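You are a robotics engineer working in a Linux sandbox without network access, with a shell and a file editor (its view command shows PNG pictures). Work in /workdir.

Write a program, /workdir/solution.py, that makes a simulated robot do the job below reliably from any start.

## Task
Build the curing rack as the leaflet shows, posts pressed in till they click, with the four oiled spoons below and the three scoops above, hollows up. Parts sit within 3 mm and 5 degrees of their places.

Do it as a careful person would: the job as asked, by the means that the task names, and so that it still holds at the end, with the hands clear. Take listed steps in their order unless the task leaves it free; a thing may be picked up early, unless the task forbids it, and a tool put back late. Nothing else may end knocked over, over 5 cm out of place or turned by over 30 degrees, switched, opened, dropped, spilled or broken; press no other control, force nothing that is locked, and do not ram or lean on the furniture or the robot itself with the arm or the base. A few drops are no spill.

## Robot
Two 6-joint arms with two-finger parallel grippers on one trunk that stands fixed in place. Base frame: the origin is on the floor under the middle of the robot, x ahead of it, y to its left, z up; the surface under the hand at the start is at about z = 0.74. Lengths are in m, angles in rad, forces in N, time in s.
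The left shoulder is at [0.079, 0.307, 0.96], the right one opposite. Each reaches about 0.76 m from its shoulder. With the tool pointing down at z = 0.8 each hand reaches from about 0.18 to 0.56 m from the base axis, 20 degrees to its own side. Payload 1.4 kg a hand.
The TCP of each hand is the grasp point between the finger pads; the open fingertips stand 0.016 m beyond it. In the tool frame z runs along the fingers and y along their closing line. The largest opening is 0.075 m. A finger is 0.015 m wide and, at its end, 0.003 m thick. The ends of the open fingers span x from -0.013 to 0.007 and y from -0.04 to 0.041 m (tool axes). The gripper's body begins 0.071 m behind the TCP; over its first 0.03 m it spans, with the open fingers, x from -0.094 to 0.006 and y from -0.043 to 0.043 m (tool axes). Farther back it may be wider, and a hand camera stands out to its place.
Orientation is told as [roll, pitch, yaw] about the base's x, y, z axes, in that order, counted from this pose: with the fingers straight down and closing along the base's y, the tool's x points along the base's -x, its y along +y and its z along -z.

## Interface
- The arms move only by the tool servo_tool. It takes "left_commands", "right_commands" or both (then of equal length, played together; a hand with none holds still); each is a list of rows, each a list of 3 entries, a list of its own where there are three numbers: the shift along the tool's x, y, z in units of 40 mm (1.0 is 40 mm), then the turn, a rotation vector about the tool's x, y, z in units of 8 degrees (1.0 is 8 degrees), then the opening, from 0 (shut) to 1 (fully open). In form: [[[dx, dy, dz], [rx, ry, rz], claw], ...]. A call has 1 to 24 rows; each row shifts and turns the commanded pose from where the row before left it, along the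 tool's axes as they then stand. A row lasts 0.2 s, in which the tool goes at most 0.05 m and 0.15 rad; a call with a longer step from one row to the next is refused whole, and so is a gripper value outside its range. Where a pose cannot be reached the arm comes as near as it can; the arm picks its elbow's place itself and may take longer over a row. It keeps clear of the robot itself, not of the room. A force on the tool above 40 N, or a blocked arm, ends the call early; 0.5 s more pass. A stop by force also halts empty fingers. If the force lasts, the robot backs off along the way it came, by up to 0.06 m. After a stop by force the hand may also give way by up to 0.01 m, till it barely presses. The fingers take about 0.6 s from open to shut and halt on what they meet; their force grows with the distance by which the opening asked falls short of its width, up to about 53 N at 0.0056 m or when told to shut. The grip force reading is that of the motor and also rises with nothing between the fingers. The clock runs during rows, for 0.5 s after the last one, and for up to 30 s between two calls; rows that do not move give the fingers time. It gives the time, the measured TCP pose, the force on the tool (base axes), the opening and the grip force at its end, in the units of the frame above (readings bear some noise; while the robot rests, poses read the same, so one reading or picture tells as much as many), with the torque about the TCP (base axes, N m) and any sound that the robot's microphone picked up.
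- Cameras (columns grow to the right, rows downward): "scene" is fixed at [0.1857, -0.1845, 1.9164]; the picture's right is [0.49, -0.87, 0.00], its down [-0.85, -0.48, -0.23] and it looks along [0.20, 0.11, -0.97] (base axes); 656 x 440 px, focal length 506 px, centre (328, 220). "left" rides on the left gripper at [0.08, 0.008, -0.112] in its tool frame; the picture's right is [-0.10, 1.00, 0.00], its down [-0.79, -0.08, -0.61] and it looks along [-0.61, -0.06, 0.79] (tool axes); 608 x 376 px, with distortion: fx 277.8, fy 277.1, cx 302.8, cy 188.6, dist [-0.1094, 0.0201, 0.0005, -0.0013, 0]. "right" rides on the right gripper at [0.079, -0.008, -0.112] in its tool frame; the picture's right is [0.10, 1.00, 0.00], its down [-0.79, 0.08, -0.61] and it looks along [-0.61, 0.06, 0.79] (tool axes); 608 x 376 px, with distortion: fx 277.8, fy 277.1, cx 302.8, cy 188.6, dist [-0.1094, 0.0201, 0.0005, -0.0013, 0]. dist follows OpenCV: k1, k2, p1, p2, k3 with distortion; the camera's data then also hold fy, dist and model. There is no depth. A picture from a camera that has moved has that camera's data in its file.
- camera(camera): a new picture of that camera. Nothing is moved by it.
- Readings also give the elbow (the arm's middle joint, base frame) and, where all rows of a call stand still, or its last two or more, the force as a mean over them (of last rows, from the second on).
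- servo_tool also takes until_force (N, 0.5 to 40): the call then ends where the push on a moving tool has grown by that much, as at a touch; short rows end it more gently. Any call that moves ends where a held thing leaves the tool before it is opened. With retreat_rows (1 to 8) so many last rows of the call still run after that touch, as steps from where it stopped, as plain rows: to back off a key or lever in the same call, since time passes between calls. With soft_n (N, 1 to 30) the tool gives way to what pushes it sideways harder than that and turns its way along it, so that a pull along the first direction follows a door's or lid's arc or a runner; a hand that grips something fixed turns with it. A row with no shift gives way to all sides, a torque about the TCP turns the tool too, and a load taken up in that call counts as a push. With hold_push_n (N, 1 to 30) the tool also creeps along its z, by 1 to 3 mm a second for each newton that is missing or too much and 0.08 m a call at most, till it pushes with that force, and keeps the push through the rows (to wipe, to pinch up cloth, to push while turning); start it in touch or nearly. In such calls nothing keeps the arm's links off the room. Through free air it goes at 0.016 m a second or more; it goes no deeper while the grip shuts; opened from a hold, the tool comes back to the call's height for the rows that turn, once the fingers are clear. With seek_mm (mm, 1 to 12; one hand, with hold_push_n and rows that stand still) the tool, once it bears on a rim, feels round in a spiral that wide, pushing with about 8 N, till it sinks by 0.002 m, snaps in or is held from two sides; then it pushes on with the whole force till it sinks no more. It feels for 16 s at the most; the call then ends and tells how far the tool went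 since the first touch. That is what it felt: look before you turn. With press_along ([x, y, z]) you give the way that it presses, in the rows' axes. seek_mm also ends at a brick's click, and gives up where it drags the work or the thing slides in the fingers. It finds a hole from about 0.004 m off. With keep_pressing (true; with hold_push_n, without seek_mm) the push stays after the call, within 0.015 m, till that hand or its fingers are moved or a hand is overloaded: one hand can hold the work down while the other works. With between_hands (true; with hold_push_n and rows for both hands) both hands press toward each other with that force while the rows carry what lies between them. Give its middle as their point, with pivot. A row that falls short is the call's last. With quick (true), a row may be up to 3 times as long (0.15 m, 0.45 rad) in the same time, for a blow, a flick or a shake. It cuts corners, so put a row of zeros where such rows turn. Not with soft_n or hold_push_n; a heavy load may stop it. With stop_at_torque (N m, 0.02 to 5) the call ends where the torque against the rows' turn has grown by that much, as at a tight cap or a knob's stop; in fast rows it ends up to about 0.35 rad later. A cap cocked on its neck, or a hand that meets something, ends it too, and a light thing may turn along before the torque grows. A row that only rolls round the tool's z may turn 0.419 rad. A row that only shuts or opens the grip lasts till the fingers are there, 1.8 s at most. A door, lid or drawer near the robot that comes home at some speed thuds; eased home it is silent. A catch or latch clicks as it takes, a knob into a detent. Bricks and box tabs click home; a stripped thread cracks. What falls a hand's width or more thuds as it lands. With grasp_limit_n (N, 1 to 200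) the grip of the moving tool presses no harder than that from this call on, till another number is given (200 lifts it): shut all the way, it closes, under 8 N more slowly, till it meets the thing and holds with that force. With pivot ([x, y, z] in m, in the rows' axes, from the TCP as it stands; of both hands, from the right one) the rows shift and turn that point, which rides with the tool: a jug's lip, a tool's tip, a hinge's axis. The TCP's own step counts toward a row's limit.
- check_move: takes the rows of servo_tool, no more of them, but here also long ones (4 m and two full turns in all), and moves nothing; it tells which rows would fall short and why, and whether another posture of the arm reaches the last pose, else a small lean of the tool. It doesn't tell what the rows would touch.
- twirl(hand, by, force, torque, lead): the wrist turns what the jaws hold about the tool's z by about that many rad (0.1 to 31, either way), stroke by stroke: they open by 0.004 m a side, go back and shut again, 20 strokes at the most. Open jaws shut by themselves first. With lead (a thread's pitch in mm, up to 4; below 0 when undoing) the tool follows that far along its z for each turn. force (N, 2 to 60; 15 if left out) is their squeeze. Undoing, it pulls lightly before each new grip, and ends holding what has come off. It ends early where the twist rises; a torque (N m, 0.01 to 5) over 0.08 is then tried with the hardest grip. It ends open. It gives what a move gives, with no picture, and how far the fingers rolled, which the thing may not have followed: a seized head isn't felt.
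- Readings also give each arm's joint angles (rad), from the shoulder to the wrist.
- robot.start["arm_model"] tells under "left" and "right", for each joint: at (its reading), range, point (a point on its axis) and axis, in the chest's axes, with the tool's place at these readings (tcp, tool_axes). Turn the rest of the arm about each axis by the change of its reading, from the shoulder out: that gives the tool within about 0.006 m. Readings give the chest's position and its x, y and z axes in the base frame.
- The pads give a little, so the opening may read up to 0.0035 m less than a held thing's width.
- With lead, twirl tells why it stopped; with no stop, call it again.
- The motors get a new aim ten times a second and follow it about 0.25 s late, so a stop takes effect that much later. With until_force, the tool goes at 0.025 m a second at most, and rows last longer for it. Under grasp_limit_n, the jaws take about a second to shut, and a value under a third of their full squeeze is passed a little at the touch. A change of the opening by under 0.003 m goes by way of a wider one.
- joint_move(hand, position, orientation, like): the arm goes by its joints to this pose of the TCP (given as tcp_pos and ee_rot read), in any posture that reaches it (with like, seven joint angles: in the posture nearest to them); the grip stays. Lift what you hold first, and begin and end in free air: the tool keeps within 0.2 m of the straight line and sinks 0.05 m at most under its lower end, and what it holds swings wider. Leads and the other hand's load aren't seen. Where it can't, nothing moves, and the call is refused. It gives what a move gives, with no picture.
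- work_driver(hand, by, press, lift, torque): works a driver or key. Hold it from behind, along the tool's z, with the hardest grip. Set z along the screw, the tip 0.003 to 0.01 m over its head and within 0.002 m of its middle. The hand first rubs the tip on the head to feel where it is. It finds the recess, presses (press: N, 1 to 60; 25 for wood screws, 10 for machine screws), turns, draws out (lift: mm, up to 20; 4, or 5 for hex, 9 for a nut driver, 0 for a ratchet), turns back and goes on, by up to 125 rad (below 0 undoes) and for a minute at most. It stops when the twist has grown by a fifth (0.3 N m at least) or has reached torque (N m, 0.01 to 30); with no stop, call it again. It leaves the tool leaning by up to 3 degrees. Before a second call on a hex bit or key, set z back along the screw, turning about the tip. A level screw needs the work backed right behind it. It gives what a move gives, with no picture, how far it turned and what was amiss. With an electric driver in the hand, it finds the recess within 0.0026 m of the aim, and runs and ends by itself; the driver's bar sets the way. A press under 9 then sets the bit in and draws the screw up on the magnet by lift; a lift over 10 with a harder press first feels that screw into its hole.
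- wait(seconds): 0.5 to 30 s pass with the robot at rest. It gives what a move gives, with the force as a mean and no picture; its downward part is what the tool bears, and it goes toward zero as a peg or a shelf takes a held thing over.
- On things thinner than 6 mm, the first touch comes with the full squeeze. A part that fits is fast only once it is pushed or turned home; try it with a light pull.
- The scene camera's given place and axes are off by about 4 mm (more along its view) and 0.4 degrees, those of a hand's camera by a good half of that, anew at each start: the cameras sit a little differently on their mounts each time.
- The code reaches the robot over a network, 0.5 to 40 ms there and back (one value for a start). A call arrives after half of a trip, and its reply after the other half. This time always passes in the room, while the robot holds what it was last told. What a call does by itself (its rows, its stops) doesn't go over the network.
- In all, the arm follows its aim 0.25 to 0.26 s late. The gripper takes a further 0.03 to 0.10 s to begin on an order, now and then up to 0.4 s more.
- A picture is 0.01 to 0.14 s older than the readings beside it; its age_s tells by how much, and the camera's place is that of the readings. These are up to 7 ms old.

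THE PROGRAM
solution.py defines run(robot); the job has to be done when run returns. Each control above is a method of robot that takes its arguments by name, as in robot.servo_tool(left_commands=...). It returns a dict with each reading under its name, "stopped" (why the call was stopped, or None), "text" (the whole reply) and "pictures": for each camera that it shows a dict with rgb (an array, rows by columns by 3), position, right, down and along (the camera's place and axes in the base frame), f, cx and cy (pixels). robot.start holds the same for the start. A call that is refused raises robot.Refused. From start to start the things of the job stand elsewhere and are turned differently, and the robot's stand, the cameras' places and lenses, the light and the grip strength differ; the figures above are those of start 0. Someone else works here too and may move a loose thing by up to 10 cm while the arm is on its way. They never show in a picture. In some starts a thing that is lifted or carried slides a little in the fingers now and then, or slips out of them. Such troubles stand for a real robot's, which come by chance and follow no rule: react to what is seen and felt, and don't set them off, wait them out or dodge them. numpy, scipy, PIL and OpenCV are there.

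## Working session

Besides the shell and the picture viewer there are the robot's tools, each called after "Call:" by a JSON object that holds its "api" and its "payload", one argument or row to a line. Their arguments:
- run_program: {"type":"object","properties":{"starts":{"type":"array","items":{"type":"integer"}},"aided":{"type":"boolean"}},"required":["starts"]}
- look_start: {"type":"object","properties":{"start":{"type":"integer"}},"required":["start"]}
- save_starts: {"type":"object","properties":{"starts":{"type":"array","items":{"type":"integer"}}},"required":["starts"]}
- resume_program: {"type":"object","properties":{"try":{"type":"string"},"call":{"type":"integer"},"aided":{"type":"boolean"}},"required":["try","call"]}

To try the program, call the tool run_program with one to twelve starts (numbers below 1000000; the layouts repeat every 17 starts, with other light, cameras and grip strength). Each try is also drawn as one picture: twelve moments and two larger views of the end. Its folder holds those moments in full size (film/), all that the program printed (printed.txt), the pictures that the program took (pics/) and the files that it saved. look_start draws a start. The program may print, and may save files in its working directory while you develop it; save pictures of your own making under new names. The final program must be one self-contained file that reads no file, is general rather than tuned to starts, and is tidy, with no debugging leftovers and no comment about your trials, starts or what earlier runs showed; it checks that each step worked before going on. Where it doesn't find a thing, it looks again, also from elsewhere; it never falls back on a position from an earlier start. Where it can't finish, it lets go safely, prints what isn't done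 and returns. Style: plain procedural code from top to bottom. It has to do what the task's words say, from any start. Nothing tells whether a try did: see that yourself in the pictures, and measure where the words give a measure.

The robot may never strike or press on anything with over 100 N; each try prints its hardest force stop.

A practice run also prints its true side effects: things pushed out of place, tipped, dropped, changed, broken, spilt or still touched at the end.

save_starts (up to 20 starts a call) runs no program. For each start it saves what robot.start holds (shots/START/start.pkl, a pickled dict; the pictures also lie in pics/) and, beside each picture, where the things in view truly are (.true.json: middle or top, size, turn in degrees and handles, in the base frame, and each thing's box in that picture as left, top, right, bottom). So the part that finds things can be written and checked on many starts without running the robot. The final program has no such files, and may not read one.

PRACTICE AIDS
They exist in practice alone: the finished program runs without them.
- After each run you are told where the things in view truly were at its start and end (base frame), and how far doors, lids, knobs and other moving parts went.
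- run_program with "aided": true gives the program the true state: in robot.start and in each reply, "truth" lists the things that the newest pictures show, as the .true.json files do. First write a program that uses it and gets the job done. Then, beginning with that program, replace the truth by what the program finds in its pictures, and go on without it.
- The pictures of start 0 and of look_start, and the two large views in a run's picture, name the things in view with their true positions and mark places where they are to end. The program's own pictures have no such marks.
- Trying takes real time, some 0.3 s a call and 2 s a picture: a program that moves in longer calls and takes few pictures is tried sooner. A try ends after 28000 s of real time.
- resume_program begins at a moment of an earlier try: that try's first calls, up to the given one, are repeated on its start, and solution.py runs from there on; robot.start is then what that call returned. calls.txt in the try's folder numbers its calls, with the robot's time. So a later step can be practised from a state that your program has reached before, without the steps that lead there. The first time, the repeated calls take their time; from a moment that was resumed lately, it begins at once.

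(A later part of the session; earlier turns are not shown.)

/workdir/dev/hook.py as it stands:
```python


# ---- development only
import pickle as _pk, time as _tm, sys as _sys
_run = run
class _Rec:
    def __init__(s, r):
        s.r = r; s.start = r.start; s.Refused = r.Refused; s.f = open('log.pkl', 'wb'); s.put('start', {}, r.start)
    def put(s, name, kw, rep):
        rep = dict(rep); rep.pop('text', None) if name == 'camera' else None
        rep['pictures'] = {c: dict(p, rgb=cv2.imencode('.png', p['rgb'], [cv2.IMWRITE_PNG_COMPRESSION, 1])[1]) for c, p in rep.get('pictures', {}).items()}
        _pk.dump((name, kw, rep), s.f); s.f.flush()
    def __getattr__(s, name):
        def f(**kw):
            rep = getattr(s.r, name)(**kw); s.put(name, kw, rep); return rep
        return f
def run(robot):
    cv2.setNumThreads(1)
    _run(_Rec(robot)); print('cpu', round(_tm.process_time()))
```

View /workdir/v/a.png

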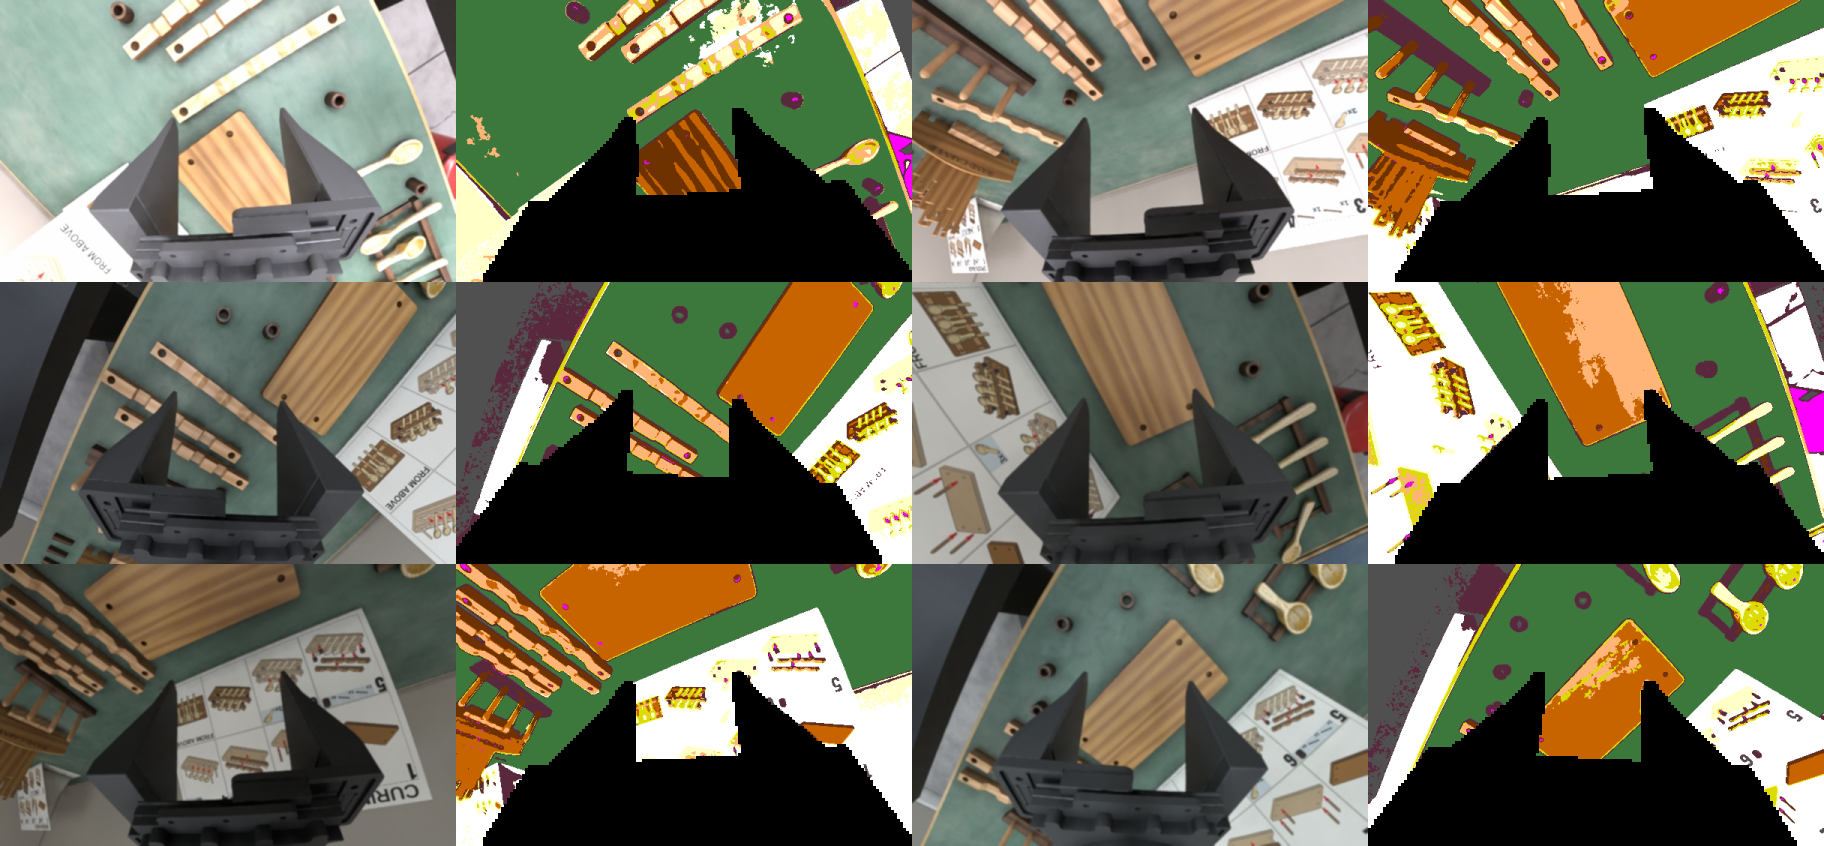

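```bash
cd /workdir; ls; ls src dev runs; wc -l src/*; cat build.sh; cat src/10_head.py src/20_shapes.py
```

```text
build.sh
dev
pics
runs
shots
solution.py
src
start0
v
dev:
D_005_start1.pkl
D_005_start10.pkl
D_005_start18.pkl
D_005_start3.pkl
__pycache__
armfit.py
bf.pkl
bfit.py
cst.py
dv.py
ffit.py
g_005_start1.pkl
g_005_start10.pkl
g_005_start18.pkl
g_005_start3.pkl
gauge.py
geo.py
hook.py
kin.py
lib0.py
mont.py
o.txt
ortho.py
p_005_start1.pkl
p_005_start10.pkl
p_005_start18.pkl
p_005_start3.pkl
prep.py
sfit.py
sfm.py
sfm_005_start1.pkl
sfm_005_start10.pkl
sfm_005_start18.pkl
sfm_005_start3.pkl
sol.py
spfit.py
st_006_start34.pkl
st_006_start35.pkl
st_006_start36.pkl
st_006_start39.pkl
st_006_start40.pkl
t1.py
t2.py
t3.py
t4.py
t5.py
t6.py
t7.py
t8.py
t9.py
tfind.py

runs:
002_start1
003_start1
004_start1
004_start18
005_start1
005_start10
005_start18
005_start3
006_start34
006_start35
006_start36
006_start37
006_start38
006_start39
006_start40
006_start41
006_start42

src:
10_head.py
20_shapes.py
30_estimate.py
40_fit.py
50_find.py
60_move.py
90_run.py
  141 src/10_head.py
  130 src/20_shapes.py
  159 src/30_estimate.py
  240 src/40_fit.py
  336 src/50_find.py
   70 src/60_move.py
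   29 src/90_run.py
 1105 total
#!/bin/sh
# final: ./build.sh ; development: ./build.sh hook.py
cd /workdir; cat src/[0-9]*.py > dev/sol.py; cp dev/sol.py solution.py; [ -n "$1" ] && cat dev/$1 >> solution.py; true
"""Builds the curing rack: posts, spoon combs, spoons, spacers, scoop combs, scoops.

Lengths are in mm and the table top is z = 0. The outlines of the known parts are fitted to
the pictures of the hand cameras. One Gaussian estimate holds the poses of all things together
with the errors of both arms, so every picture also calibrates the arm that took it. Each part
is carried to its place with a grasp that is planned against this estimate; where no single
grasp will do, the part is put down on the way and gripped anew, also by the other hand.
"""
import cv2
import numpy as np
from scipy.spatial import ConvexHull
from scipy.spatial.transform import Rotation

DEG = np.pi / 180
TABLE_HEIGHT = 740.0
SIDE = {"left": 1, "right": -1}
OTHER = {"left": "right", "right": "left"}


# ---------------------------------------------------------------- poses

def turn(axis, angle):
    """Poses (one for each angle) turned about the x, y or z axis."""
    angle = np.asarray(angle, float)
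    result = np.tile(np.eye(4), angle.shape + (1, 1))
    i, j = (axis + 1) % 3, (axis + 2) % 3
    result[..., i, i] = result[..., j, j] = np.cos(angle)
    result[..., j, i] = np.sin(angle)
    result[..., i, j] = -np.sin(angle)
    return result


def shift(x=0.0, y=0.0, z=0.0):
    offset = np.stack(np.broadcast_arrays(x, y, z), -1)
    result = np.tile(np.eye(4), offset.shape[:-1] + (1, 1))
    result[..., :3, 3] = offset
    return result


def inverse(pose):
    result = pose.copy()
    result[..., :3, :3] = np.swapaxes(pose[..., :3, :3], -1, -2)
    result[..., :3, 3:] = -result[..., :3, :3] @ pose[..., :3, 3:]
    return result


def apply(pose, points):
    return points @ np.swapaxes(pose[..., :3, :3], -1, -2) + pose[..., None, :3, 3]


def motion(twist):
    """The pose for a shift and a rotation vector."""
    result = shift(*twist[:3])
    result[:3, :3] = cv2.Rodrigues(np.array(twist[3:], float))[0]
    return result


def twist_of(pose):
    return np.r_[pose[:3, 3], Rotation.from_matrix(pose[:3, :3]).as_rotvec()]


def adjoint(pose):
    """Expresses small motions of the frame at pose in the frame that pose is given in."""
    result = np.zeros((6, 6))
    result[:3, :3] = result[3:, 3:] = pose[:3, :3]
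    x, y, z = pose[:3, 3]
    result[:3, 3:] = np.array([[0, -z, y], [z, 0, -x], [-y, x, 0]]) @ pose[:3, :3]
    return result


def length(vectors):
    return np.sqrt((vectors * vectors).sum(-1))


def unit(vectors):
    return vectors / (length(vectors)[..., None] + 1e-12)


def grid(*axes):
    """All combinations of the values, as one array for each axis."""
    return [a.ravel() for a in np.meshgrid(*axes, indexing="ij")]


def aim(x, y, z, yaw=0.0, tilt=0.0):
    """A tool pose: fingers down, leant forward by tilt and then turned by yaw (degrees)."""
    return shift(x, y, z) @ turn(2, yaw * DEG) @ turn(1, np.pi - tilt * DEG)


# ---------------------------------------------------------------- the arms

JOINT_AXES = (2, 1, 1, 1, 0, 2)
LINKS = shift(*np.array([[20, 0, 0], [0, 0, 264], [-60, 0, 245], [0, 0, 74], [0, 0, 0],
                         [44, 0, 166.3]]).T)
JOINT_LOW = np.array([-2.583, -1.535, 0.45, -1.535, -1.535, -2.059])
JOINT_HIGH = np.array([2.583, 2.059, 3.054, 1.535, 1.535, 2.059])
LINK_WEIGHTS = 9.81 * np.array([0.15, 1.47, 0.98, 0.46, 0.35, 0.75])
LINK_CENTRES = np.array([[0, 0, 0], [0, 0, 130], [-50, 0, 120], [0, 0, 50], [0, 0, 20], [0, 0, 60]])
SAG = np.array([0, 0.04, 0.04, 0.33, 0.5, 0]) * DEG / 1000
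BACKLASH = np.array([0, 0.04, 0, 0.1, 0.07, 0]) * DEG


def joint_frames(base, angles):
    """The frames of the six joints and then of the tool."""
    frames = []
    for i, axis in enumerate(JOINT_AXES):
        frames.append(base @ turn(axis, angles[..., i]))
        base = frames[-1] @ LINKS[i]
    return frames + [base]


def joint_angles(base, tool):
    """The joint angles for tool poses, and how far (rad) they keep inside their ranges."""
    wrist = inverse(base) @ tool @ inverse(LINKS[5])
    swing = np.arctan2(wrist[..., 1, 3], wrist[..., 0, 3])
    wrist = turn(2, -swing) @ wrist
    lean = -np.arcsin(np.clip(wrist[..., 1, 2], -1, 1))
    pitch = np.arctan2(wrist[..., 0, 2], wrist[..., 2, 2]) % (2 * np.pi)
    rest = turn(0, -lean) @ turn(1, -pitch) @ wrist
    roll = np.arctan2(rest[..., 1, 0], rest[..., 0, 0])
    out = wrist[..., 0, 3] - 20 - 74 * np.sin(pitch)
    up = wrist[..., 2, 3] - 74 * np.cos(pitch)
    upper, fore, crook = 264, np.hypot(60, 245), np.arctan2(60, 245)
    cosine = (out ** 2 + up ** 2 - upper ** 2 - fore ** 2) / (2 * upper * fore)
    bend = np.arccos(np.clip(cosine, -1, 1))
    lift = np.arctan2(out, up) - np.arctan2(fore * np.sin(bend), upper + fore * np.cos(bend))
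    angles = np.stack([swing, lift, bend + crook, pitch - lift - bend - crook, lean, roll], -1)
    slack = np.minimum(angles - JOINT_LOW, JOINT_HIGH - angles).min(-1)
    return angles, slack - np.maximum(cosine - 1, 0)


def droop(angles):
    """How far gravity bends each joint beyond its reading."""
    frames = joint_frames(np.eye(4), angles)
    centres = np.array([apply(f, c[None])[0] for f, c in zip(frames, LINK_CENTRES)])
    torques = np.zeros(6)
    for i, axis in enumerate(JOINT_AXES):
        x, y, _ = LINK_WEIGHTS[i:] @ (centres[i:] - frames[i][:3, 3])
        torques[i] = frames[i][:3, axis] @ [-y, x, 0]
    return SAG * torques + BACKLASH * np.tanh(torques / 50)


# ---------------------------------------------------------------- shapes

TABLE, OAK, BEECH, PALE, HOLLOW, DARK, HOLE, BLACK, PAPER, STEEL, UNSEEN = range(11)


def block(low, high):
    return np.stack(grid(*zip(low, high)), -1).astype(float)


def oval(x, y, z, a, b, count=20):
    angle = np.arange(count) * 2 * np.pi / count
    return np.stack([x + a * np.cos(angle), y + b * np.sin(angle), np.full(count, z)], -1)


def lathe(profile):
    return np.vstack([oval(0, 0, z, r, r, 16) for z, r in profile])


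def solid(material, parts, holes=(), lining=HOLE, smooth=False, boxes=None, seams=()):
    """A shape made of convex parts; holes are (x, y, z, a, b) ovals on its level faces."""
    planes, starts, edges = [], [], []
    for corners in parts:
        hull = ConvexHull(corners)
        starts.append(sum(map(len, planes)))
        planes.append(np.unique(hull.equations.round(5), axis=0))
        face, k = np.nonzero(hull.neighbors > np.arange(len(hull.neighbors))[:, None])
        a = corners[hull.simplices[face, (k + 1) % 3]]
        b = corners[hull.simplices[face, (k + 2) % 3]]
        n, m = hull.equations[face, :3], hull.equations[hull.neighbors[face, k], :3]
        seam = np.isin(a[:, 0], seams) & (a[:, 0] == b[:, 0])
        bend = (n * m).sum(1)
        edges.append(np.c_[a, b, n, m, bend < 0.8][(bend < 0.99999) & ~seam])
    middle = np.vstack(parts)[:, 2].mean()
    for hole in holes:
        rim = oval(*hole, 32)
        normal = np.tile([0, 0, np.sign(hole[2] - middle)], (len(rim), 1))
        edges.append(np.c_[rim, np.roll(rim, 1, 0), normal, normal, np.ones(len(rim))])
    edges = np.vstack(edges)
    along = edges[:, 3:6] - edges[:, :3]
    count = np.ceil(length(along) / 2).astype(int)
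    index = np.repeat(np.arange(len(edges)), count)
    share = np.concatenate([(np.arange(n) + 0.5) / n for n in count])
    corners = np.vstack(parts)
    return dict(material=material, lining=lining, smooth=smooth, holes=holes, corners=corners,
                planes=np.vstack(planes).astype(np.float32), starts=np.array(starts),
                low=corners.min(0), high=corners.max(0), parts=parts,
                boxes=np.array(boxes or [(p.min(0), p.max(0)) for p in parts], float),
                points=edges[index, :3] + share[:, None] * along[index],
                tangents=unit(along)[index], spans=(length(along) / count)[index],
                normals=edges[index, 6:12].reshape(-1, 2, 3), sharp=edges[index, 12] > 0)


def board_shape():
    rim = np.vstack([oval(x, y, z, 8, 8, 16) for x in (-134, 134) for y in (-67, 67) for z in (0, 18)])
    return solid(OAK, [rim], [(u, v, 18, 5.4, 5.4) for u, v in POST_SPOTS])


def comb_shape(notches, top, bottom):
    feet = [-137.5] + [u + s * bottom for u in notches for s in (-1, 1)] + [137.5]
    crowns = [-137.5] + [u + s * top for u in notches for s in (-1, 1)] + [137.5]
    teeth = [np.array([(x, y, z) for z, ends in ((14, feet), (22, crowns))
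                       for x in ends[i:i + 2] for y in (-11, 11)], float)
             for i in range(0, len(feet), 2)]
    holes = [(u, 0, z, 6.7, 6.7) for u in (-122, 122) for z in (0, 22)]
    return solid(BEECH, [block((-137.5, -11, 0), (137.5, 11, 14))] + teeth, holes,
                 boxes=[((-137.5, -11, 0), (137.5, 11, 22))])


def carved_shape(sections, bowl, hollow, squareness):
    """Handle sections are (x, y, half width, bottom, top), bowl slices (x, y, z, a, b)."""
    circle = oval(0, 0, 0, 1, 1, 16)[:, :2].round(6)
    across, up = (np.sign(circle) * abs(circle) ** squareness).T
    rings = [np.c_[np.full(16, x), y + w * across, (high + low + (high - low) * up) / 2]
             for x, y, w, low, high in sections]
    parts = [np.vstack(rings[:4])] + [np.vstack(pair) for pair in zip(rings[3:], rings[4:])]
    parts.append(np.vstack([oval(*level, 24) for level in bowl]))
    return solid(PALE, parts, [hollow], HOLLOW, True, seams=[s[0] for s in sections[3:]])


def rest_shape(gauge):
    rails = [block((-134, y - 7, 0), (134, y + 7, 14)) for y in (-gauge / 2, gauge / 2)]
    ties = [block((x - 5, 7 - gauge / 2, 0), (x + 5, gauge / 2 - 7, 8)) for x in (-124, 124)]
    return solid(DARK, rails + ties)


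def finger_shape(levels, side):
    """Levels are (z, front x, back x, inner y, outer y) in the tool's axes, for the shut hand."""
    slices = [block((front, inner, z), (back, outer, z)) * [1, side, 1]
              for z, front, back, inner, outer in levels]
    return solid(STEEL, [np.vstack(pair) for pair in zip(slices, slices[1:])])


POST_SPOTS = [(-122, 39), (122, 39), (-122, -39), (122, -39)]
SPOON_SPOTS = (-75, -25, 25, 75)
SCOOP_SPOTS = (-66, 0, 66)
POST_LENGTH = 100
HOLDER_FLOOR = 5
FINGER = [(15.4, -4.2, 5.9, 0.1, 2.4), (11.3, -7.4, 6.9, 0, 3), (3.3, -14.8, 6.9, 0, 4.5),
          (-8.7, -25.1, 6.9, 0.45, 6.4), (-22.7, -35.3, 6.9, 1.1, 11.2), (-35.7, -46.1, 6.9, 1.7, 16.9),
          (-48.7, -76, 6.9, 3, 22.3), (-60, -92, 6.9, 3.5, 27)]
SPOON = ([(-86, 0.1, 3, 3.3, 9.1), (-84, 0.1, 6.4, 1.5, 10.4), (-78, -0.1, 8.9, 0.4, 10.2),
          (-50, -1.1, 7.7, 0.4, 10), (-15, -0.7, 6, 1, 9.4), (15, 0.5, 4.3, 1, 11.3),
          (24, 0.8, 7.2, 0.4, 11.9), (36, 1, 14.9, 1.5, 11.9)],
         [(57, 0, 0, 17, 9.9), (56.8, 0, 4, 22.8, 14.7), (57.1, 0.1, 8, 26.5, 18.6), (56.9, 0.3, 12, 28.8, 20.5)],
         (56.5, 0.45, 12, 24.7, 16.6), 0.56)
SCOOP = ([(-56.8, -0.2, 5.6, 2.3, 11.7), (-55, -0.4, 7.6, 0.4, 12.1), (-50, -0.6, 9.5, 0.1, 12),
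          (-35, -0.8, 9.2, 0.1, 12.2), (-22, -0.7, 7.9, 0.1, 14.2), (-10, -0.4, 6.7, 0.1, 18.1),
          (-1, -0.2, 8.4, 0.1, 19.8), (10, 0.1, 17.2, 1, 19.9)],
         [(30, 0, 0, 14, 12.5), (29.6, 0, 6, 20.8, 17), (29.9, 0, 13, 24.8, 21.8), (29.9, 0.2, 20, 27.1, 24.7)],
         (29.7, 0.1, 20, 22.7, 20.1), 0.46)
SHAPES = {
    "board": board_shape(),
    "post": solid(BEECH, [lathe([(0, 3), (5, 6), (POST_LENGTH - 5, 6), (POST_LENGTH, 3)])], smooth=True),
    "spacer": solid(DARK, [lathe([(0, 12), (26, 12)])], [(0, 0, z, 6.5, 6.5) for z in (0, 26)], BLACK, True),
    "spoon bowl comb": comb_shape(SPOON_SPOTS, 22.5, 12.5),
    "spoon handle comb": comb_shape(SPOON_SPOTS, 11.5, 8.5),
    "scoop bowl comb": comb_shape(SCOOP_SPOTS, 22.5, 12.5),
    "scoop handle comb": comb_shape(SCOOP_SPOTS, 13.7, 10.7),
    "spoon": carved_shape(*SPOON),
    "scoop": carved_shape(*SCOOP),
    "spoon rest": rest_shape(106),
    "scoop rest": rest_shape(70),
    "holder": solid(DARK, [block((-100, -21, 0), (100, 21, 18))]),
    "leaflet": solid(PAPER, [apply(turn(0, 60 * DEG), block((-210, 0, -1), (210, 300, 0)))]),
    "finger+": finger_shape(FINGER, 1),
    "finger-": finger_shape(FINGER, -1),
    "palm": solid(UNSEEN, [block((-95, -70, -100), (9, 70, -57))]),
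}
```

```bash
cd /workdir; cat src/30_estimate.py src/40_fit.py
```

```text
# ---------------------------------------------------------------- the estimate
#
# A thing is a dict with its kind, its pose on its parent (None, the board, a tool, ...) and its
# slot in the covariance. A tool has 18 numbers there: errors of its joints' zeros, errors that
# depend on the posture, and the error of its base.

ZERO_SIGMA = np.full(6, 1.3 * DEG)
WOBBLE_SIGMA = np.array([0.08, 0.1, 0.1, 0.15, 0.15, 0.15]) * DEG
BASE_SIGMA = np.array([1.5, 1.5, 2.5, 0.6 * DEG, 0.6 * DEG, 0.01 * DEG])
MOUNT_SIGMA = np.array([2.5, 2.5, 2.5, 0.3 * DEG, 0.3 * DEG, 0.3 * DEG])
FLAT_SIGMA = np.array([6, 6, 0.15, 0.1 * DEG, 0.1 * DEG, 4 * DEG])


def new_slot(state, sigma):
    start = len(state["covariance"])
    state["covariance"] = np.pad(state["covariance"], (0, len(sigma)))
    slot = slice(start, start + len(sigma))
    state["covariance"][slot, slot] = np.diag(np.square(sigma))
    return slot


def add_thing(state, kind, pose, sigma, parent=None):
    thing = dict(kind=kind, pose=pose, parent=parent, slot=new_slot(state, sigma), doubts=0)
    state["things"].append(thing)
    return thing


def remove_thing(state, thing):
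    state["things"] = [t for t in state["things"] if t is not thing]


def things_of(state, *kinds):
    return [t for t in state["things"] if t["kind"] in kinds]


def world_pose(thing):
    return thing["pose"] if thing["parent"] is None else world_pose(thing["parent"]) @ thing["pose"]


def set_pose(state, thing, pose, parent, sigma, axes=None):
    """Forgets what was known of a thing. Sigma is along its own axes or those of the pose axes."""
    thing["pose"] = pose if parent is None else inverse(world_pose(parent)) @ pose
    thing["parent"], thing["doubts"] = parent, 0
    spread = np.diag(sigma) if axes is None else adjoint(inverse(pose) @ axes) * sigma
    slot, covariance = thing["slot"], state["covariance"]
    covariance[slot, :] = covariance[:, slot] = 0
    covariance[slot, slot] = spread @ spread.T


def loosen(state, thing, sigma, axes=None):
    """Allows for a thing having moved by about sigma."""
    spread = np.diag(sigma) if axes is None else adjoint(inverse(world_pose(thing)) @ axes) * sigma
    state["covariance"][thing["slot"], thing["slot"]] += spread @ spread.T


def pose_tool(tool):
    """Sets a tool's true pose, and how it depends on the arm's errors, from the joint readings."""
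    errors = tool["errors"]
    base = tool["base"] @ motion(errors[12:])
    frames = joint_frames(base, tool["angles"] + tool["droop"] + errors[:6] + errors[6:12])
    tool["pose"] = frames[-1]
    back = inverse(frames[-1])
    joints = np.array([adjoint(back @ f)[:, 3 + axis] for f, axis in zip(frames, JOINT_AXES)]).T
    tool["jacobian"] = np.hstack([joints, joints, adjoint(back @ base)])


def true_base(tool):
    return tool["base"] @ motion(tool["errors"][12:])


def readings_for(tool, pose):
    """The joint readings at which the tool truly stands at pose, and their slack."""
    angles, _ = joint_angles(true_base(tool), pose)
    angles = angles - droop(angles) - tool["errors"][:6] - tool["errors"][6:12]
    return angles, np.minimum(angles - JOINT_LOW, JOINT_HIGH - angles).min()


def set_posture(state, hand, angles, opening):
    """Takes new readings of an arm; what was learnt about its former posture fades."""
    tool = state["tools"][hand]
    kept = np.exp(-length(angles - tool["angles"]) / 1.0)
    wobble = slice(tool["slot"].start + 6, tool["slot"].start + 12)
    covariance = state["covariance"]
    covariance[wobble, :] *= kept
    covariance[:, wobble] *= kept
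    covariance[wobble, wobble] += np.diag(WOBBLE_SIGMA ** 2) * (1 - kept ** 2)
    tool["errors"][6:12] *= kept
    tool.update(angles=angles, droop=droop(angles), opening=opening)
    for finger, side in zip(tool["fingers"], (1, -1)):
        finger["pose"] = shift(0, side * opening / 2, 0)
    pose_tool(tool)


def jacobian(state, thing, frame):
    """How the numbers of the estimate move a thing, as a motion in the axes of frame."""
    result = np.zeros((6, len(state["covariance"])))
    back = inverse(frame)
    while thing is not None:
        if thing["slot"] is not None:
            result[:, thing["slot"]] = adjoint(back @ world_pose(thing)) @ thing.get("jacobian", np.eye(6))
        thing = thing["parent"]
    return result


def fuse(state, rows, information, gradient):
    """Kalman update with a measurement of the motion rows @ numbers."""
    spread = state["covariance"] @ rows.T
    gain = spread @ np.linalg.inv(np.eye(6) + information @ rows @ spread)
    change = gain @ gradient
    covariance = state["covariance"] - gain @ information @ spread.T
    state["covariance"] = (covariance + covariance.T) / 2
    for tool in state["tools"].values():
        tool["errors"] += change[tool["slot"]]
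        pose_tool(tool)
    for thing in state["things"] + [tool["camera"] for tool in state["tools"].values()]:
        if thing["slot"] is not None:
            thing["pose"] = thing["pose"] @ motion(change[thing["slot"]])


def read_pose(reply, hand):
    pose = shift(*np.array(reply[hand + "_tcp_pos"]) * 1000 - [0, 0, TABLE_HEIGHT])
    pose[:3, :3] = Rotation.from_euler("xyz", reply[hand + "_ee_rot"]).as_matrix()
    return pose @ turn(1, np.pi)


def read_camera(picture):
    pose = shift(*np.array(picture["position"]) * 1000 - [0, 0, TABLE_HEIGHT])
    u, _, v = np.linalg.svd(np.array([picture["right"], picture["down"], picture["along"]]).T)
    pose[:3, :3] = u @ v
    return pose


def take_readings(state, reply):
    for hand, tool in state["tools"].items():
        angles, _ = joint_angles(tool["base"], read_pose(reply, hand))
        set_posture(state, hand, angles, 1000 * reply[hand + "_gripper_width"])


def new_state(robot):
    start = robot.start
    state = dict(robot=robot, covariance=np.zeros((0, 0)), things=[], tools={},
                 random=np.random.default_rng(0))
    chest = np.array(start["chest position"]) * 1000 - [0, 0, TABLE_HEIGHT]
    for hand, side in SIDE.items():
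        mount = inverse(read_pose(start, hand)) @ read_camera(start["pictures"][hand])
        tool = dict(hand=hand, parent=None, base=shift(*chest + [60, 300 * side, 0]), mount=mount,
                    slot=new_slot(state, np.r_[ZERO_SIGMA, WOBBLE_SIGMA, BASE_SIGMA]),
                    errors=np.zeros(18), angles=np.zeros(6), command=read_pose(start, hand),
                    claw=1.0, held=None, tints=[])
        tool["camera"] = dict(parent=tool, pose=mount, slot=new_slot(state, MOUNT_SIGMA))
        parts = [dict(kind=kind, parent=tool, pose=np.eye(4), slot=None, doubts=0)
                 for kind in ("finger+", "finger-", "palm")]
        tool["fingers"] = parts[:2]
        state["things"] += parts
        state["tools"][hand] = tool
    take_readings(state, start)
    return state


# ---------------------------------------------------------------- fitting outlines to pictures
#
# Colours are (brightness, redness, blueness) as logarithms, relative to the table's colour.
# For each material: the colour of a level face, that of an upright one, and their spread.

LOOKS = np.array([
    [(0.00, 0.00, 0.00), (0.00, 0.00, 0.00), (0.28, 0.05, 0.05)],
    [(0.24, 0.42, -0.29), (-0.55, 0.42, -0.34), (0.25, 0.07, 0.08)],
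    [(0.45, 0.37, -0.14), (-0.45, 0.41, -0.22), (0.28, 0.07, 0.07)],
    [(0.61, 0.24, -0.08), (0.00, 0.30, -0.20), (0.28, 0.07, 0.10)],
    [(0.30, 0.31, -0.22), (0.10, 0.31, -0.22), (0.25, 0.06, 0.14)],
    [(-0.22, 0.31, -0.01), (-1.05, 0.32, -0.12), (0.33, 0.10, 0.07)],
    [(-0.70, 0.49, -0.35), (-0.70, 0.49, -0.35), (0.45, 0.15, 0.18)],
    [(-1.40, 0.43, -0.11), (-1.40, 0.43, -0.11), (0.55, 0.14, 0.10)],
    [(0.70, 0.17, 0.07), (0.60, 0.17, 0.07), (0.30, 0.07, 0.08)],
    [(-0.55, 0.18, 0.06), (-0.75, 0.19, 0.05), (0.30, 0.06, 0.06)],
    [(-0.55, 0.18, 0.06), (-0.75, 0.19, 0.05), (0.30, 0.06, 0.06)]])
TABLE_TINT = np.array([0.8, -0.18, -0.09])
VIEW_SIGMA = np.array([0.15, 0.15, 0.15, 0.08 * DEG, 0.08 * DEG, 0.08 * DEG])
EDGE_SIGMA = 0.55


def log_colour(rgb):
    logs = np.log(np.maximum(rgb, 0) + np.float32(5))
    return np.stack([logs.mean(-1), logs[..., 0] - logs[..., 1], logs[..., 2] - logs[..., 1]], -1)


def plain_colour(colour):
    green = colour[..., 0] - (colour[..., 1] + colour[..., 2]) / 3
    return np.exp(np.stack([green + colour[..., 1], green, green + colour[..., 2]], -1)) - 5


def project(view, points):
    """Pixels of points in the camera's axes; those outside the lens's field land far off."""
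    depth = np.maximum(points[..., 2], 1)
    x, y = points[..., 0] / depth, points[..., 1] / depth
    k1, k2, p1, p2, k3 = view["dist"]
    r = np.minimum(x * x + y * y, 3)
    scale = 1 + r * (k1 + r * (k2 + r * k3))
    u = x * scale + 2 * p1 * x * y + p2 * (r + 2 * x * x)
    v = y * scale + p1 * (r + 2 * y * y) + 2 * p2 * x * y
    pixels = np.stack([view["f"] * u + view["cx"], view["fy"] * v + view["cy"]], -1)
    return np.where(((r < 3) & (depth > 1))[..., None], pixels, -1000).astype(np.float32)


def in_picture(view, pixels, border):
    return ((pixels > border) & (pixels < view["size"] - 1 - border)).all(-1)


def sample(image, pixels):
    return cv2.remap(image, pixels[..., 0], pixels[..., 1], cv2.INTER_LINEAR, borderMode=cv2.BORDER_REPLICATE)


def new_view(state, hand, picture):
    """Prepares a picture: the arm's posture in it and the colour of the table in its light."""
    tool = state["tools"][hand]
    rgb = cv2.GaussianBlur(picture["rgb"].astype(np.float32), (0, 0), 0.6)
    angles, _ = joint_angles(tool["base"], read_camera(picture) @ inverse(tool["mount"]))
    view = {key: picture[key] for key in ("f", "fy", "cx", "cy", "dist")}
    view.update(hand=hand, rgb=rgb, size=np.array(rgb.shape[1::-1]), angles=angles, opening=tool["opening"])
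    colours = log_colour(rgb[2::4, 2::4]).reshape(-1, 3)
    if tool["tints"]:
        table = np.median(tool["tints"], 0)
    else:
        table = np.median(log_colour(rgb[320:360, 220:390]).reshape(-1, 3), 0) + TABLE_TINT
    for width in (0.08, 0.06, 0.05, 0.04):
        near = length((colours - table) / [0.7, width, width]) < 1
        if near.mean() > 0.04:
            table = np.median(colours[near], 0)
    if near.mean() > 0.1:
        tool["tints"].append(table)
    view["table"] = table
    return view


def recall(state, view):
    """Puts the estimate's arm where it stood for a view."""
    set_posture(state, view["hand"], view["angles"], view["opening"])
    return state["tools"][view["hand"]]["camera"]


def stage(state):
    return [(thing, world_pose(thing)) for thing in state["things"]]


def cast(scene, eye, rays):
    """What the rays meet first: distance, index in the scene (-1: table), material and normal."""
    distance = eye[2] / np.maximum(-rays[:, 2], 1e-3)
    owner = np.full(len(rays), -1)
    material = np.full(len(rays), TABLE)
    normal = np.tile([0.0, 0.0, 1.0], (len(rays), 1))
    for index, (thing, pose) in enumerate(scene):
        shape = SHAPES[thing["kind"]]
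        origin = (eye - pose[:3, 3]) @ pose[:3, :3]
        local = rays @ pose[:3, :3] + 1e-9
        a, b = (shape["low"] - origin) / local, (shape["high"] - origin) / local
        near = np.flatnonzero(np.maximum(np.minimum(a, b).max(1), 0) < np.minimum(np.maximum(a, b).min(1), distance))
        if not len(near):
            continue
        planes = shape["planes"]
        slope = local[near].astype(np.float32) @ planes[:, :3].T + np.float32(1e-9)
        crossing = -(planes[:, :3] @ origin + planes[:, 3]).astype(np.float32) / slope
        entries = np.where(slope < 0, crossing, np.float32(0))
        enter = np.maximum.reduceat(entries, shape["starts"], 1)
        leave = np.minimum.reduceat(np.where(slope > 0, crossing, np.float32(1e9)), shape["starts"], 1)
        first = np.where((enter < leave) & (enter > 0), enter, np.float32(1e9)).min(1)
        hit = first < distance[near]
        near, first = near[hit], first[hit]
        facing = planes[(entries[hit] == first[:, None]).argmax(1), :3]
        distance[near], owner[near], material[near] = first, index, shape["material"]
        normal[near] = facing @ pose[:3, :3].T
        spot = origin + local[near] * first[:, None]
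        for x, y, z, a, b in shape["holes"]:
            material[near[length((spot - [x, y, z]) / [a, b, 0.3]) < 1]] = shape["lining"]
    return distance, owner, material, normal


def shade(material, normal):
    upright = (1 - np.clip(normal[..., 2:], 0, 1)) ** 2.5
    return LOOKS[material, 0] * (1 - upright) + LOOKS[material, 1] * upright


def outline(scene, index, view, camera, most):
    """Points on the edges of a thing that should show in a view, with the colours beside them."""
    thing, pose = scene[index]
    shape = SHAPES[thing["kind"]]
    to_camera = inverse(camera) @ pose
    eye = inverse(to_camera)[:3, 3]
    front = ((eye - shape["points"])[:, None] * shape["normals"]).sum(-1) > 0
    chosen = np.flatnonzero((front[:, 0] != front[:, 1]) | front[:, 0] & shape["sharp"])
    points, tangents = shape["points"][chosen], shape["tangents"][chosen]
    pixels = project(view, apply(to_camera, points))
    along = project(view, apply(to_camera, points + 0.2 * tangents)) - pixels
    spans = length(along) / 0.2 * shape["spans"][chosen] * in_picture(view, pixels, 3)
    step = max(3, spans.sum() / most)
    picks = np.searchsorted(np.cumsum(spans), np.arange(step / 2, spans.sum(), step))
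    if len(picks) < 6:
        return None
    points, pixels, along = points[picks], pixels[picks], unit(along[picks])
    across = unit(np.cross(points - eye, tangents[picks]))
    sideways = along[:, ::-1] * [1, -1]
    scale = ((project(view, apply(to_camera, points + 0.2 * across)) - pixels) * sideways).sum(1) / 0.2
    sideways, scale = sideways * np.sign(scale)[:, None], np.maximum(abs(scale), 0.05)
    beside = points + np.array([-2.2, -0.3, 0.3, 2.2])[:, None, None] * across / scale[:, None]
    hits = cast(scene, camera[:3, 3], unit(beside - eye).reshape(-1, 3) @ pose[:3, :3].T)
    distance, owner, material, normal = [h.reshape((4, -1) + h.shape[1:]) for h in hits]
    colour = shade(material, normal)
    before = distance < length(points - eye) - 1.5
    good = ~(before[1] & before[2]) & ~(before & (owner != index)).any(0) & (material != UNSEEN).all(0)
    good &= (length(colour[1] - colour[2]) > 0.1) & (length(colour[0] - colour[3]) > 0.15)
    for outer, inner in ((0, 1), (3, 2)):
        rounded = shape["smooth"] & (owner[outer] == index) & (owner[inner] == index)
        good &= rounded | (length(colour[outer] - colour[inner]) < 0.3)
    if good.sum() < 6:
        return None
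    return dict(pixels=pixels[good], along=along[good], sideways=sideways[good], step=step,
                rows=(scale[:, None] * np.c_[across, np.cross(points, across)])[good],
                colours=colour[::3, good], materials=material[::3, good], points=points[good])


def edge_peaks(view, edges, reach):
    """For each outline point the likeliest edges within reach pixels: offsets and weights."""
    offsets = np.arange(-int(reach) * 2 - 8, int(reach) * 2 + 9) / 2
    lines = edges["pixels"][:, None] + offsets[:, None] * edges["sideways"][:, None]
    profile = sum(sample(view["rgb"], (lines + k * edges["along"][:, None]).astype(np.float32))
                  for k in (-0.8, 0.8)) / 2
    expected = np.minimum(plain_colour(edges["colours"] + view["table"]), 255)
    contrast = expected[1] - expected[0]
    slope = ((profile[:, 2:] - profile[:, :-2]) * unit(contrast)[:, None]).sum(-1)
    left, middle, right = slope[:, 2:-4], slope[:, 3:-3], slope[:, 4:-2]
    colour = log_colour(profile)
    misfit = 0
    for side, seen in enumerate((colour[:, :-8], colour[:, 8:])):
        error = (seen - log_colour(expected[side])[:, None]) / LOOKS[edges["materials"][side], 2][:, None]
        misfit = misfit + (error ** 2).sum(-1)
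    strength = np.clip((middle - 1.5) / (0.15 * length(contrast)[:, None] + 0.1), 0, 1)
    weight = ((middle > left) & (middle >= right)) * strength / (1 + (misfit / 12) ** 2)
    place = offsets[4:-4] + 0.25 * (right - left) / np.maximum(2 * middle - left - right, 1e-6)
    best = np.argsort(-weight, 1)[:, :4]
    weight = np.take_along_axis(weight, best, 1)
    return np.take_along_axis(place, best, 1) * (weight > 0), weight


def match(state, rows, places, weights, mean, covariance, tries):
    """The motion that lays the outline on the edges found, searched from several beginnings."""
    precision = np.linalg.inv(covariance)
    spread = np.sqrt(((rows @ covariance) * rows).sum(1).mean())
    guesses = state["random"].normal(size=(tries, 6)) @ np.linalg.cholesky(covariance).T * 1.3 + mean
    guesses[0] = 0
    products = (rows[:, :, None] * rows[:, None]).reshape(-1, 36)
    for sigma in np.geomspace(max(1.2, spread * 0.5), 0.8, 10):
        errors = places - (guesses @ rows.T)[..., None]
        likely = weights * np.exp(-0.5 * (errors / sigma) ** 2)
        total = likely.sum(-1) + 0.1
        trust = likely.sum(-1) / total
        normal = (trust @ products).reshape(-1, 6, 6) / sigma ** 2 + precision
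        pull = ((likely * places).sum(-1) / total) @ rows / sigma ** 2 + precision @ mean
        guesses = np.linalg.solve(normal, pull[..., None])[..., 0]
    surprise = ((guesses - mean) @ precision * (guesses - mean)).sum(1)
    best = np.argmax(np.log(total).sum(1) / 4 - surprise / 2)
    worth = 1 / (EDGE_SIGMA ** 2 * (1 + len(rows) / 60))
    return dict(twist=guesses[best], surprise=surprise[best], support=likely[best].max(-1).mean(),
                information=(trust[best] @ products).reshape(6, 6) * worth,
                gradient=((likely[best] * places).sum(-1) / total[best]) @ rows * worth)


def measure(state, thing, view, most=160):
    """Fits a thing to a view. Nothing is changed yet; None where too little of it shows."""
    camera = state["tools"][view["hand"]]["camera"]
    scene = stage(state)
    index = [t is thing for t, _ in scene].index(True)
    pose, eye = scene[index][1], world_pose(camera)
    rows = jacobian(state, thing, pose) - jacobian(state, camera, pose)
    noise = np.diag(VIEW_SIGMA ** 2)
    covariance = rows @ state["covariance"] @ rows.T + noise
    twist, fit = np.zeros(6), None
    for attempt in range(4):
        scene[index] = (thing, pose @ motion(twist))
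        edges = outline(scene, index, view, eye, most)
        if edges is None:
            return None
        spread = np.sqrt(((edges["rows"] @ covariance) * edges["rows"]).sum(1).max())
        reach = np.clip(2.5 * spread + 2, 3, 30 if attempt == 0 else 5)
        places, weights = edge_peaks(view, edges, reach)
        fit = match(state, edges["rows"], places, weights, -twist, covariance,
                    24 if attempt == 0 and reach > 5 else 1)
        gradient = fit["gradient"] + fit["information"] @ twist
        twist = twist + fit["twist"]
        if abs(edges["rows"] @ fit["twist"]).max() < 1.5:
            break
    soften = np.linalg.inv(np.eye(6) + fit["information"] @ noise)
    fit.update(rows=rows, information=soften @ fit["information"], gradient=soften @ gradient,
               twist=twist, shown=len(edges["rows"]) * edges["step"], edges=edges)
    return fit


def accept(state, fit):
    fuse(state, fit["rows"], fit["information"], fit["gradient"])
```

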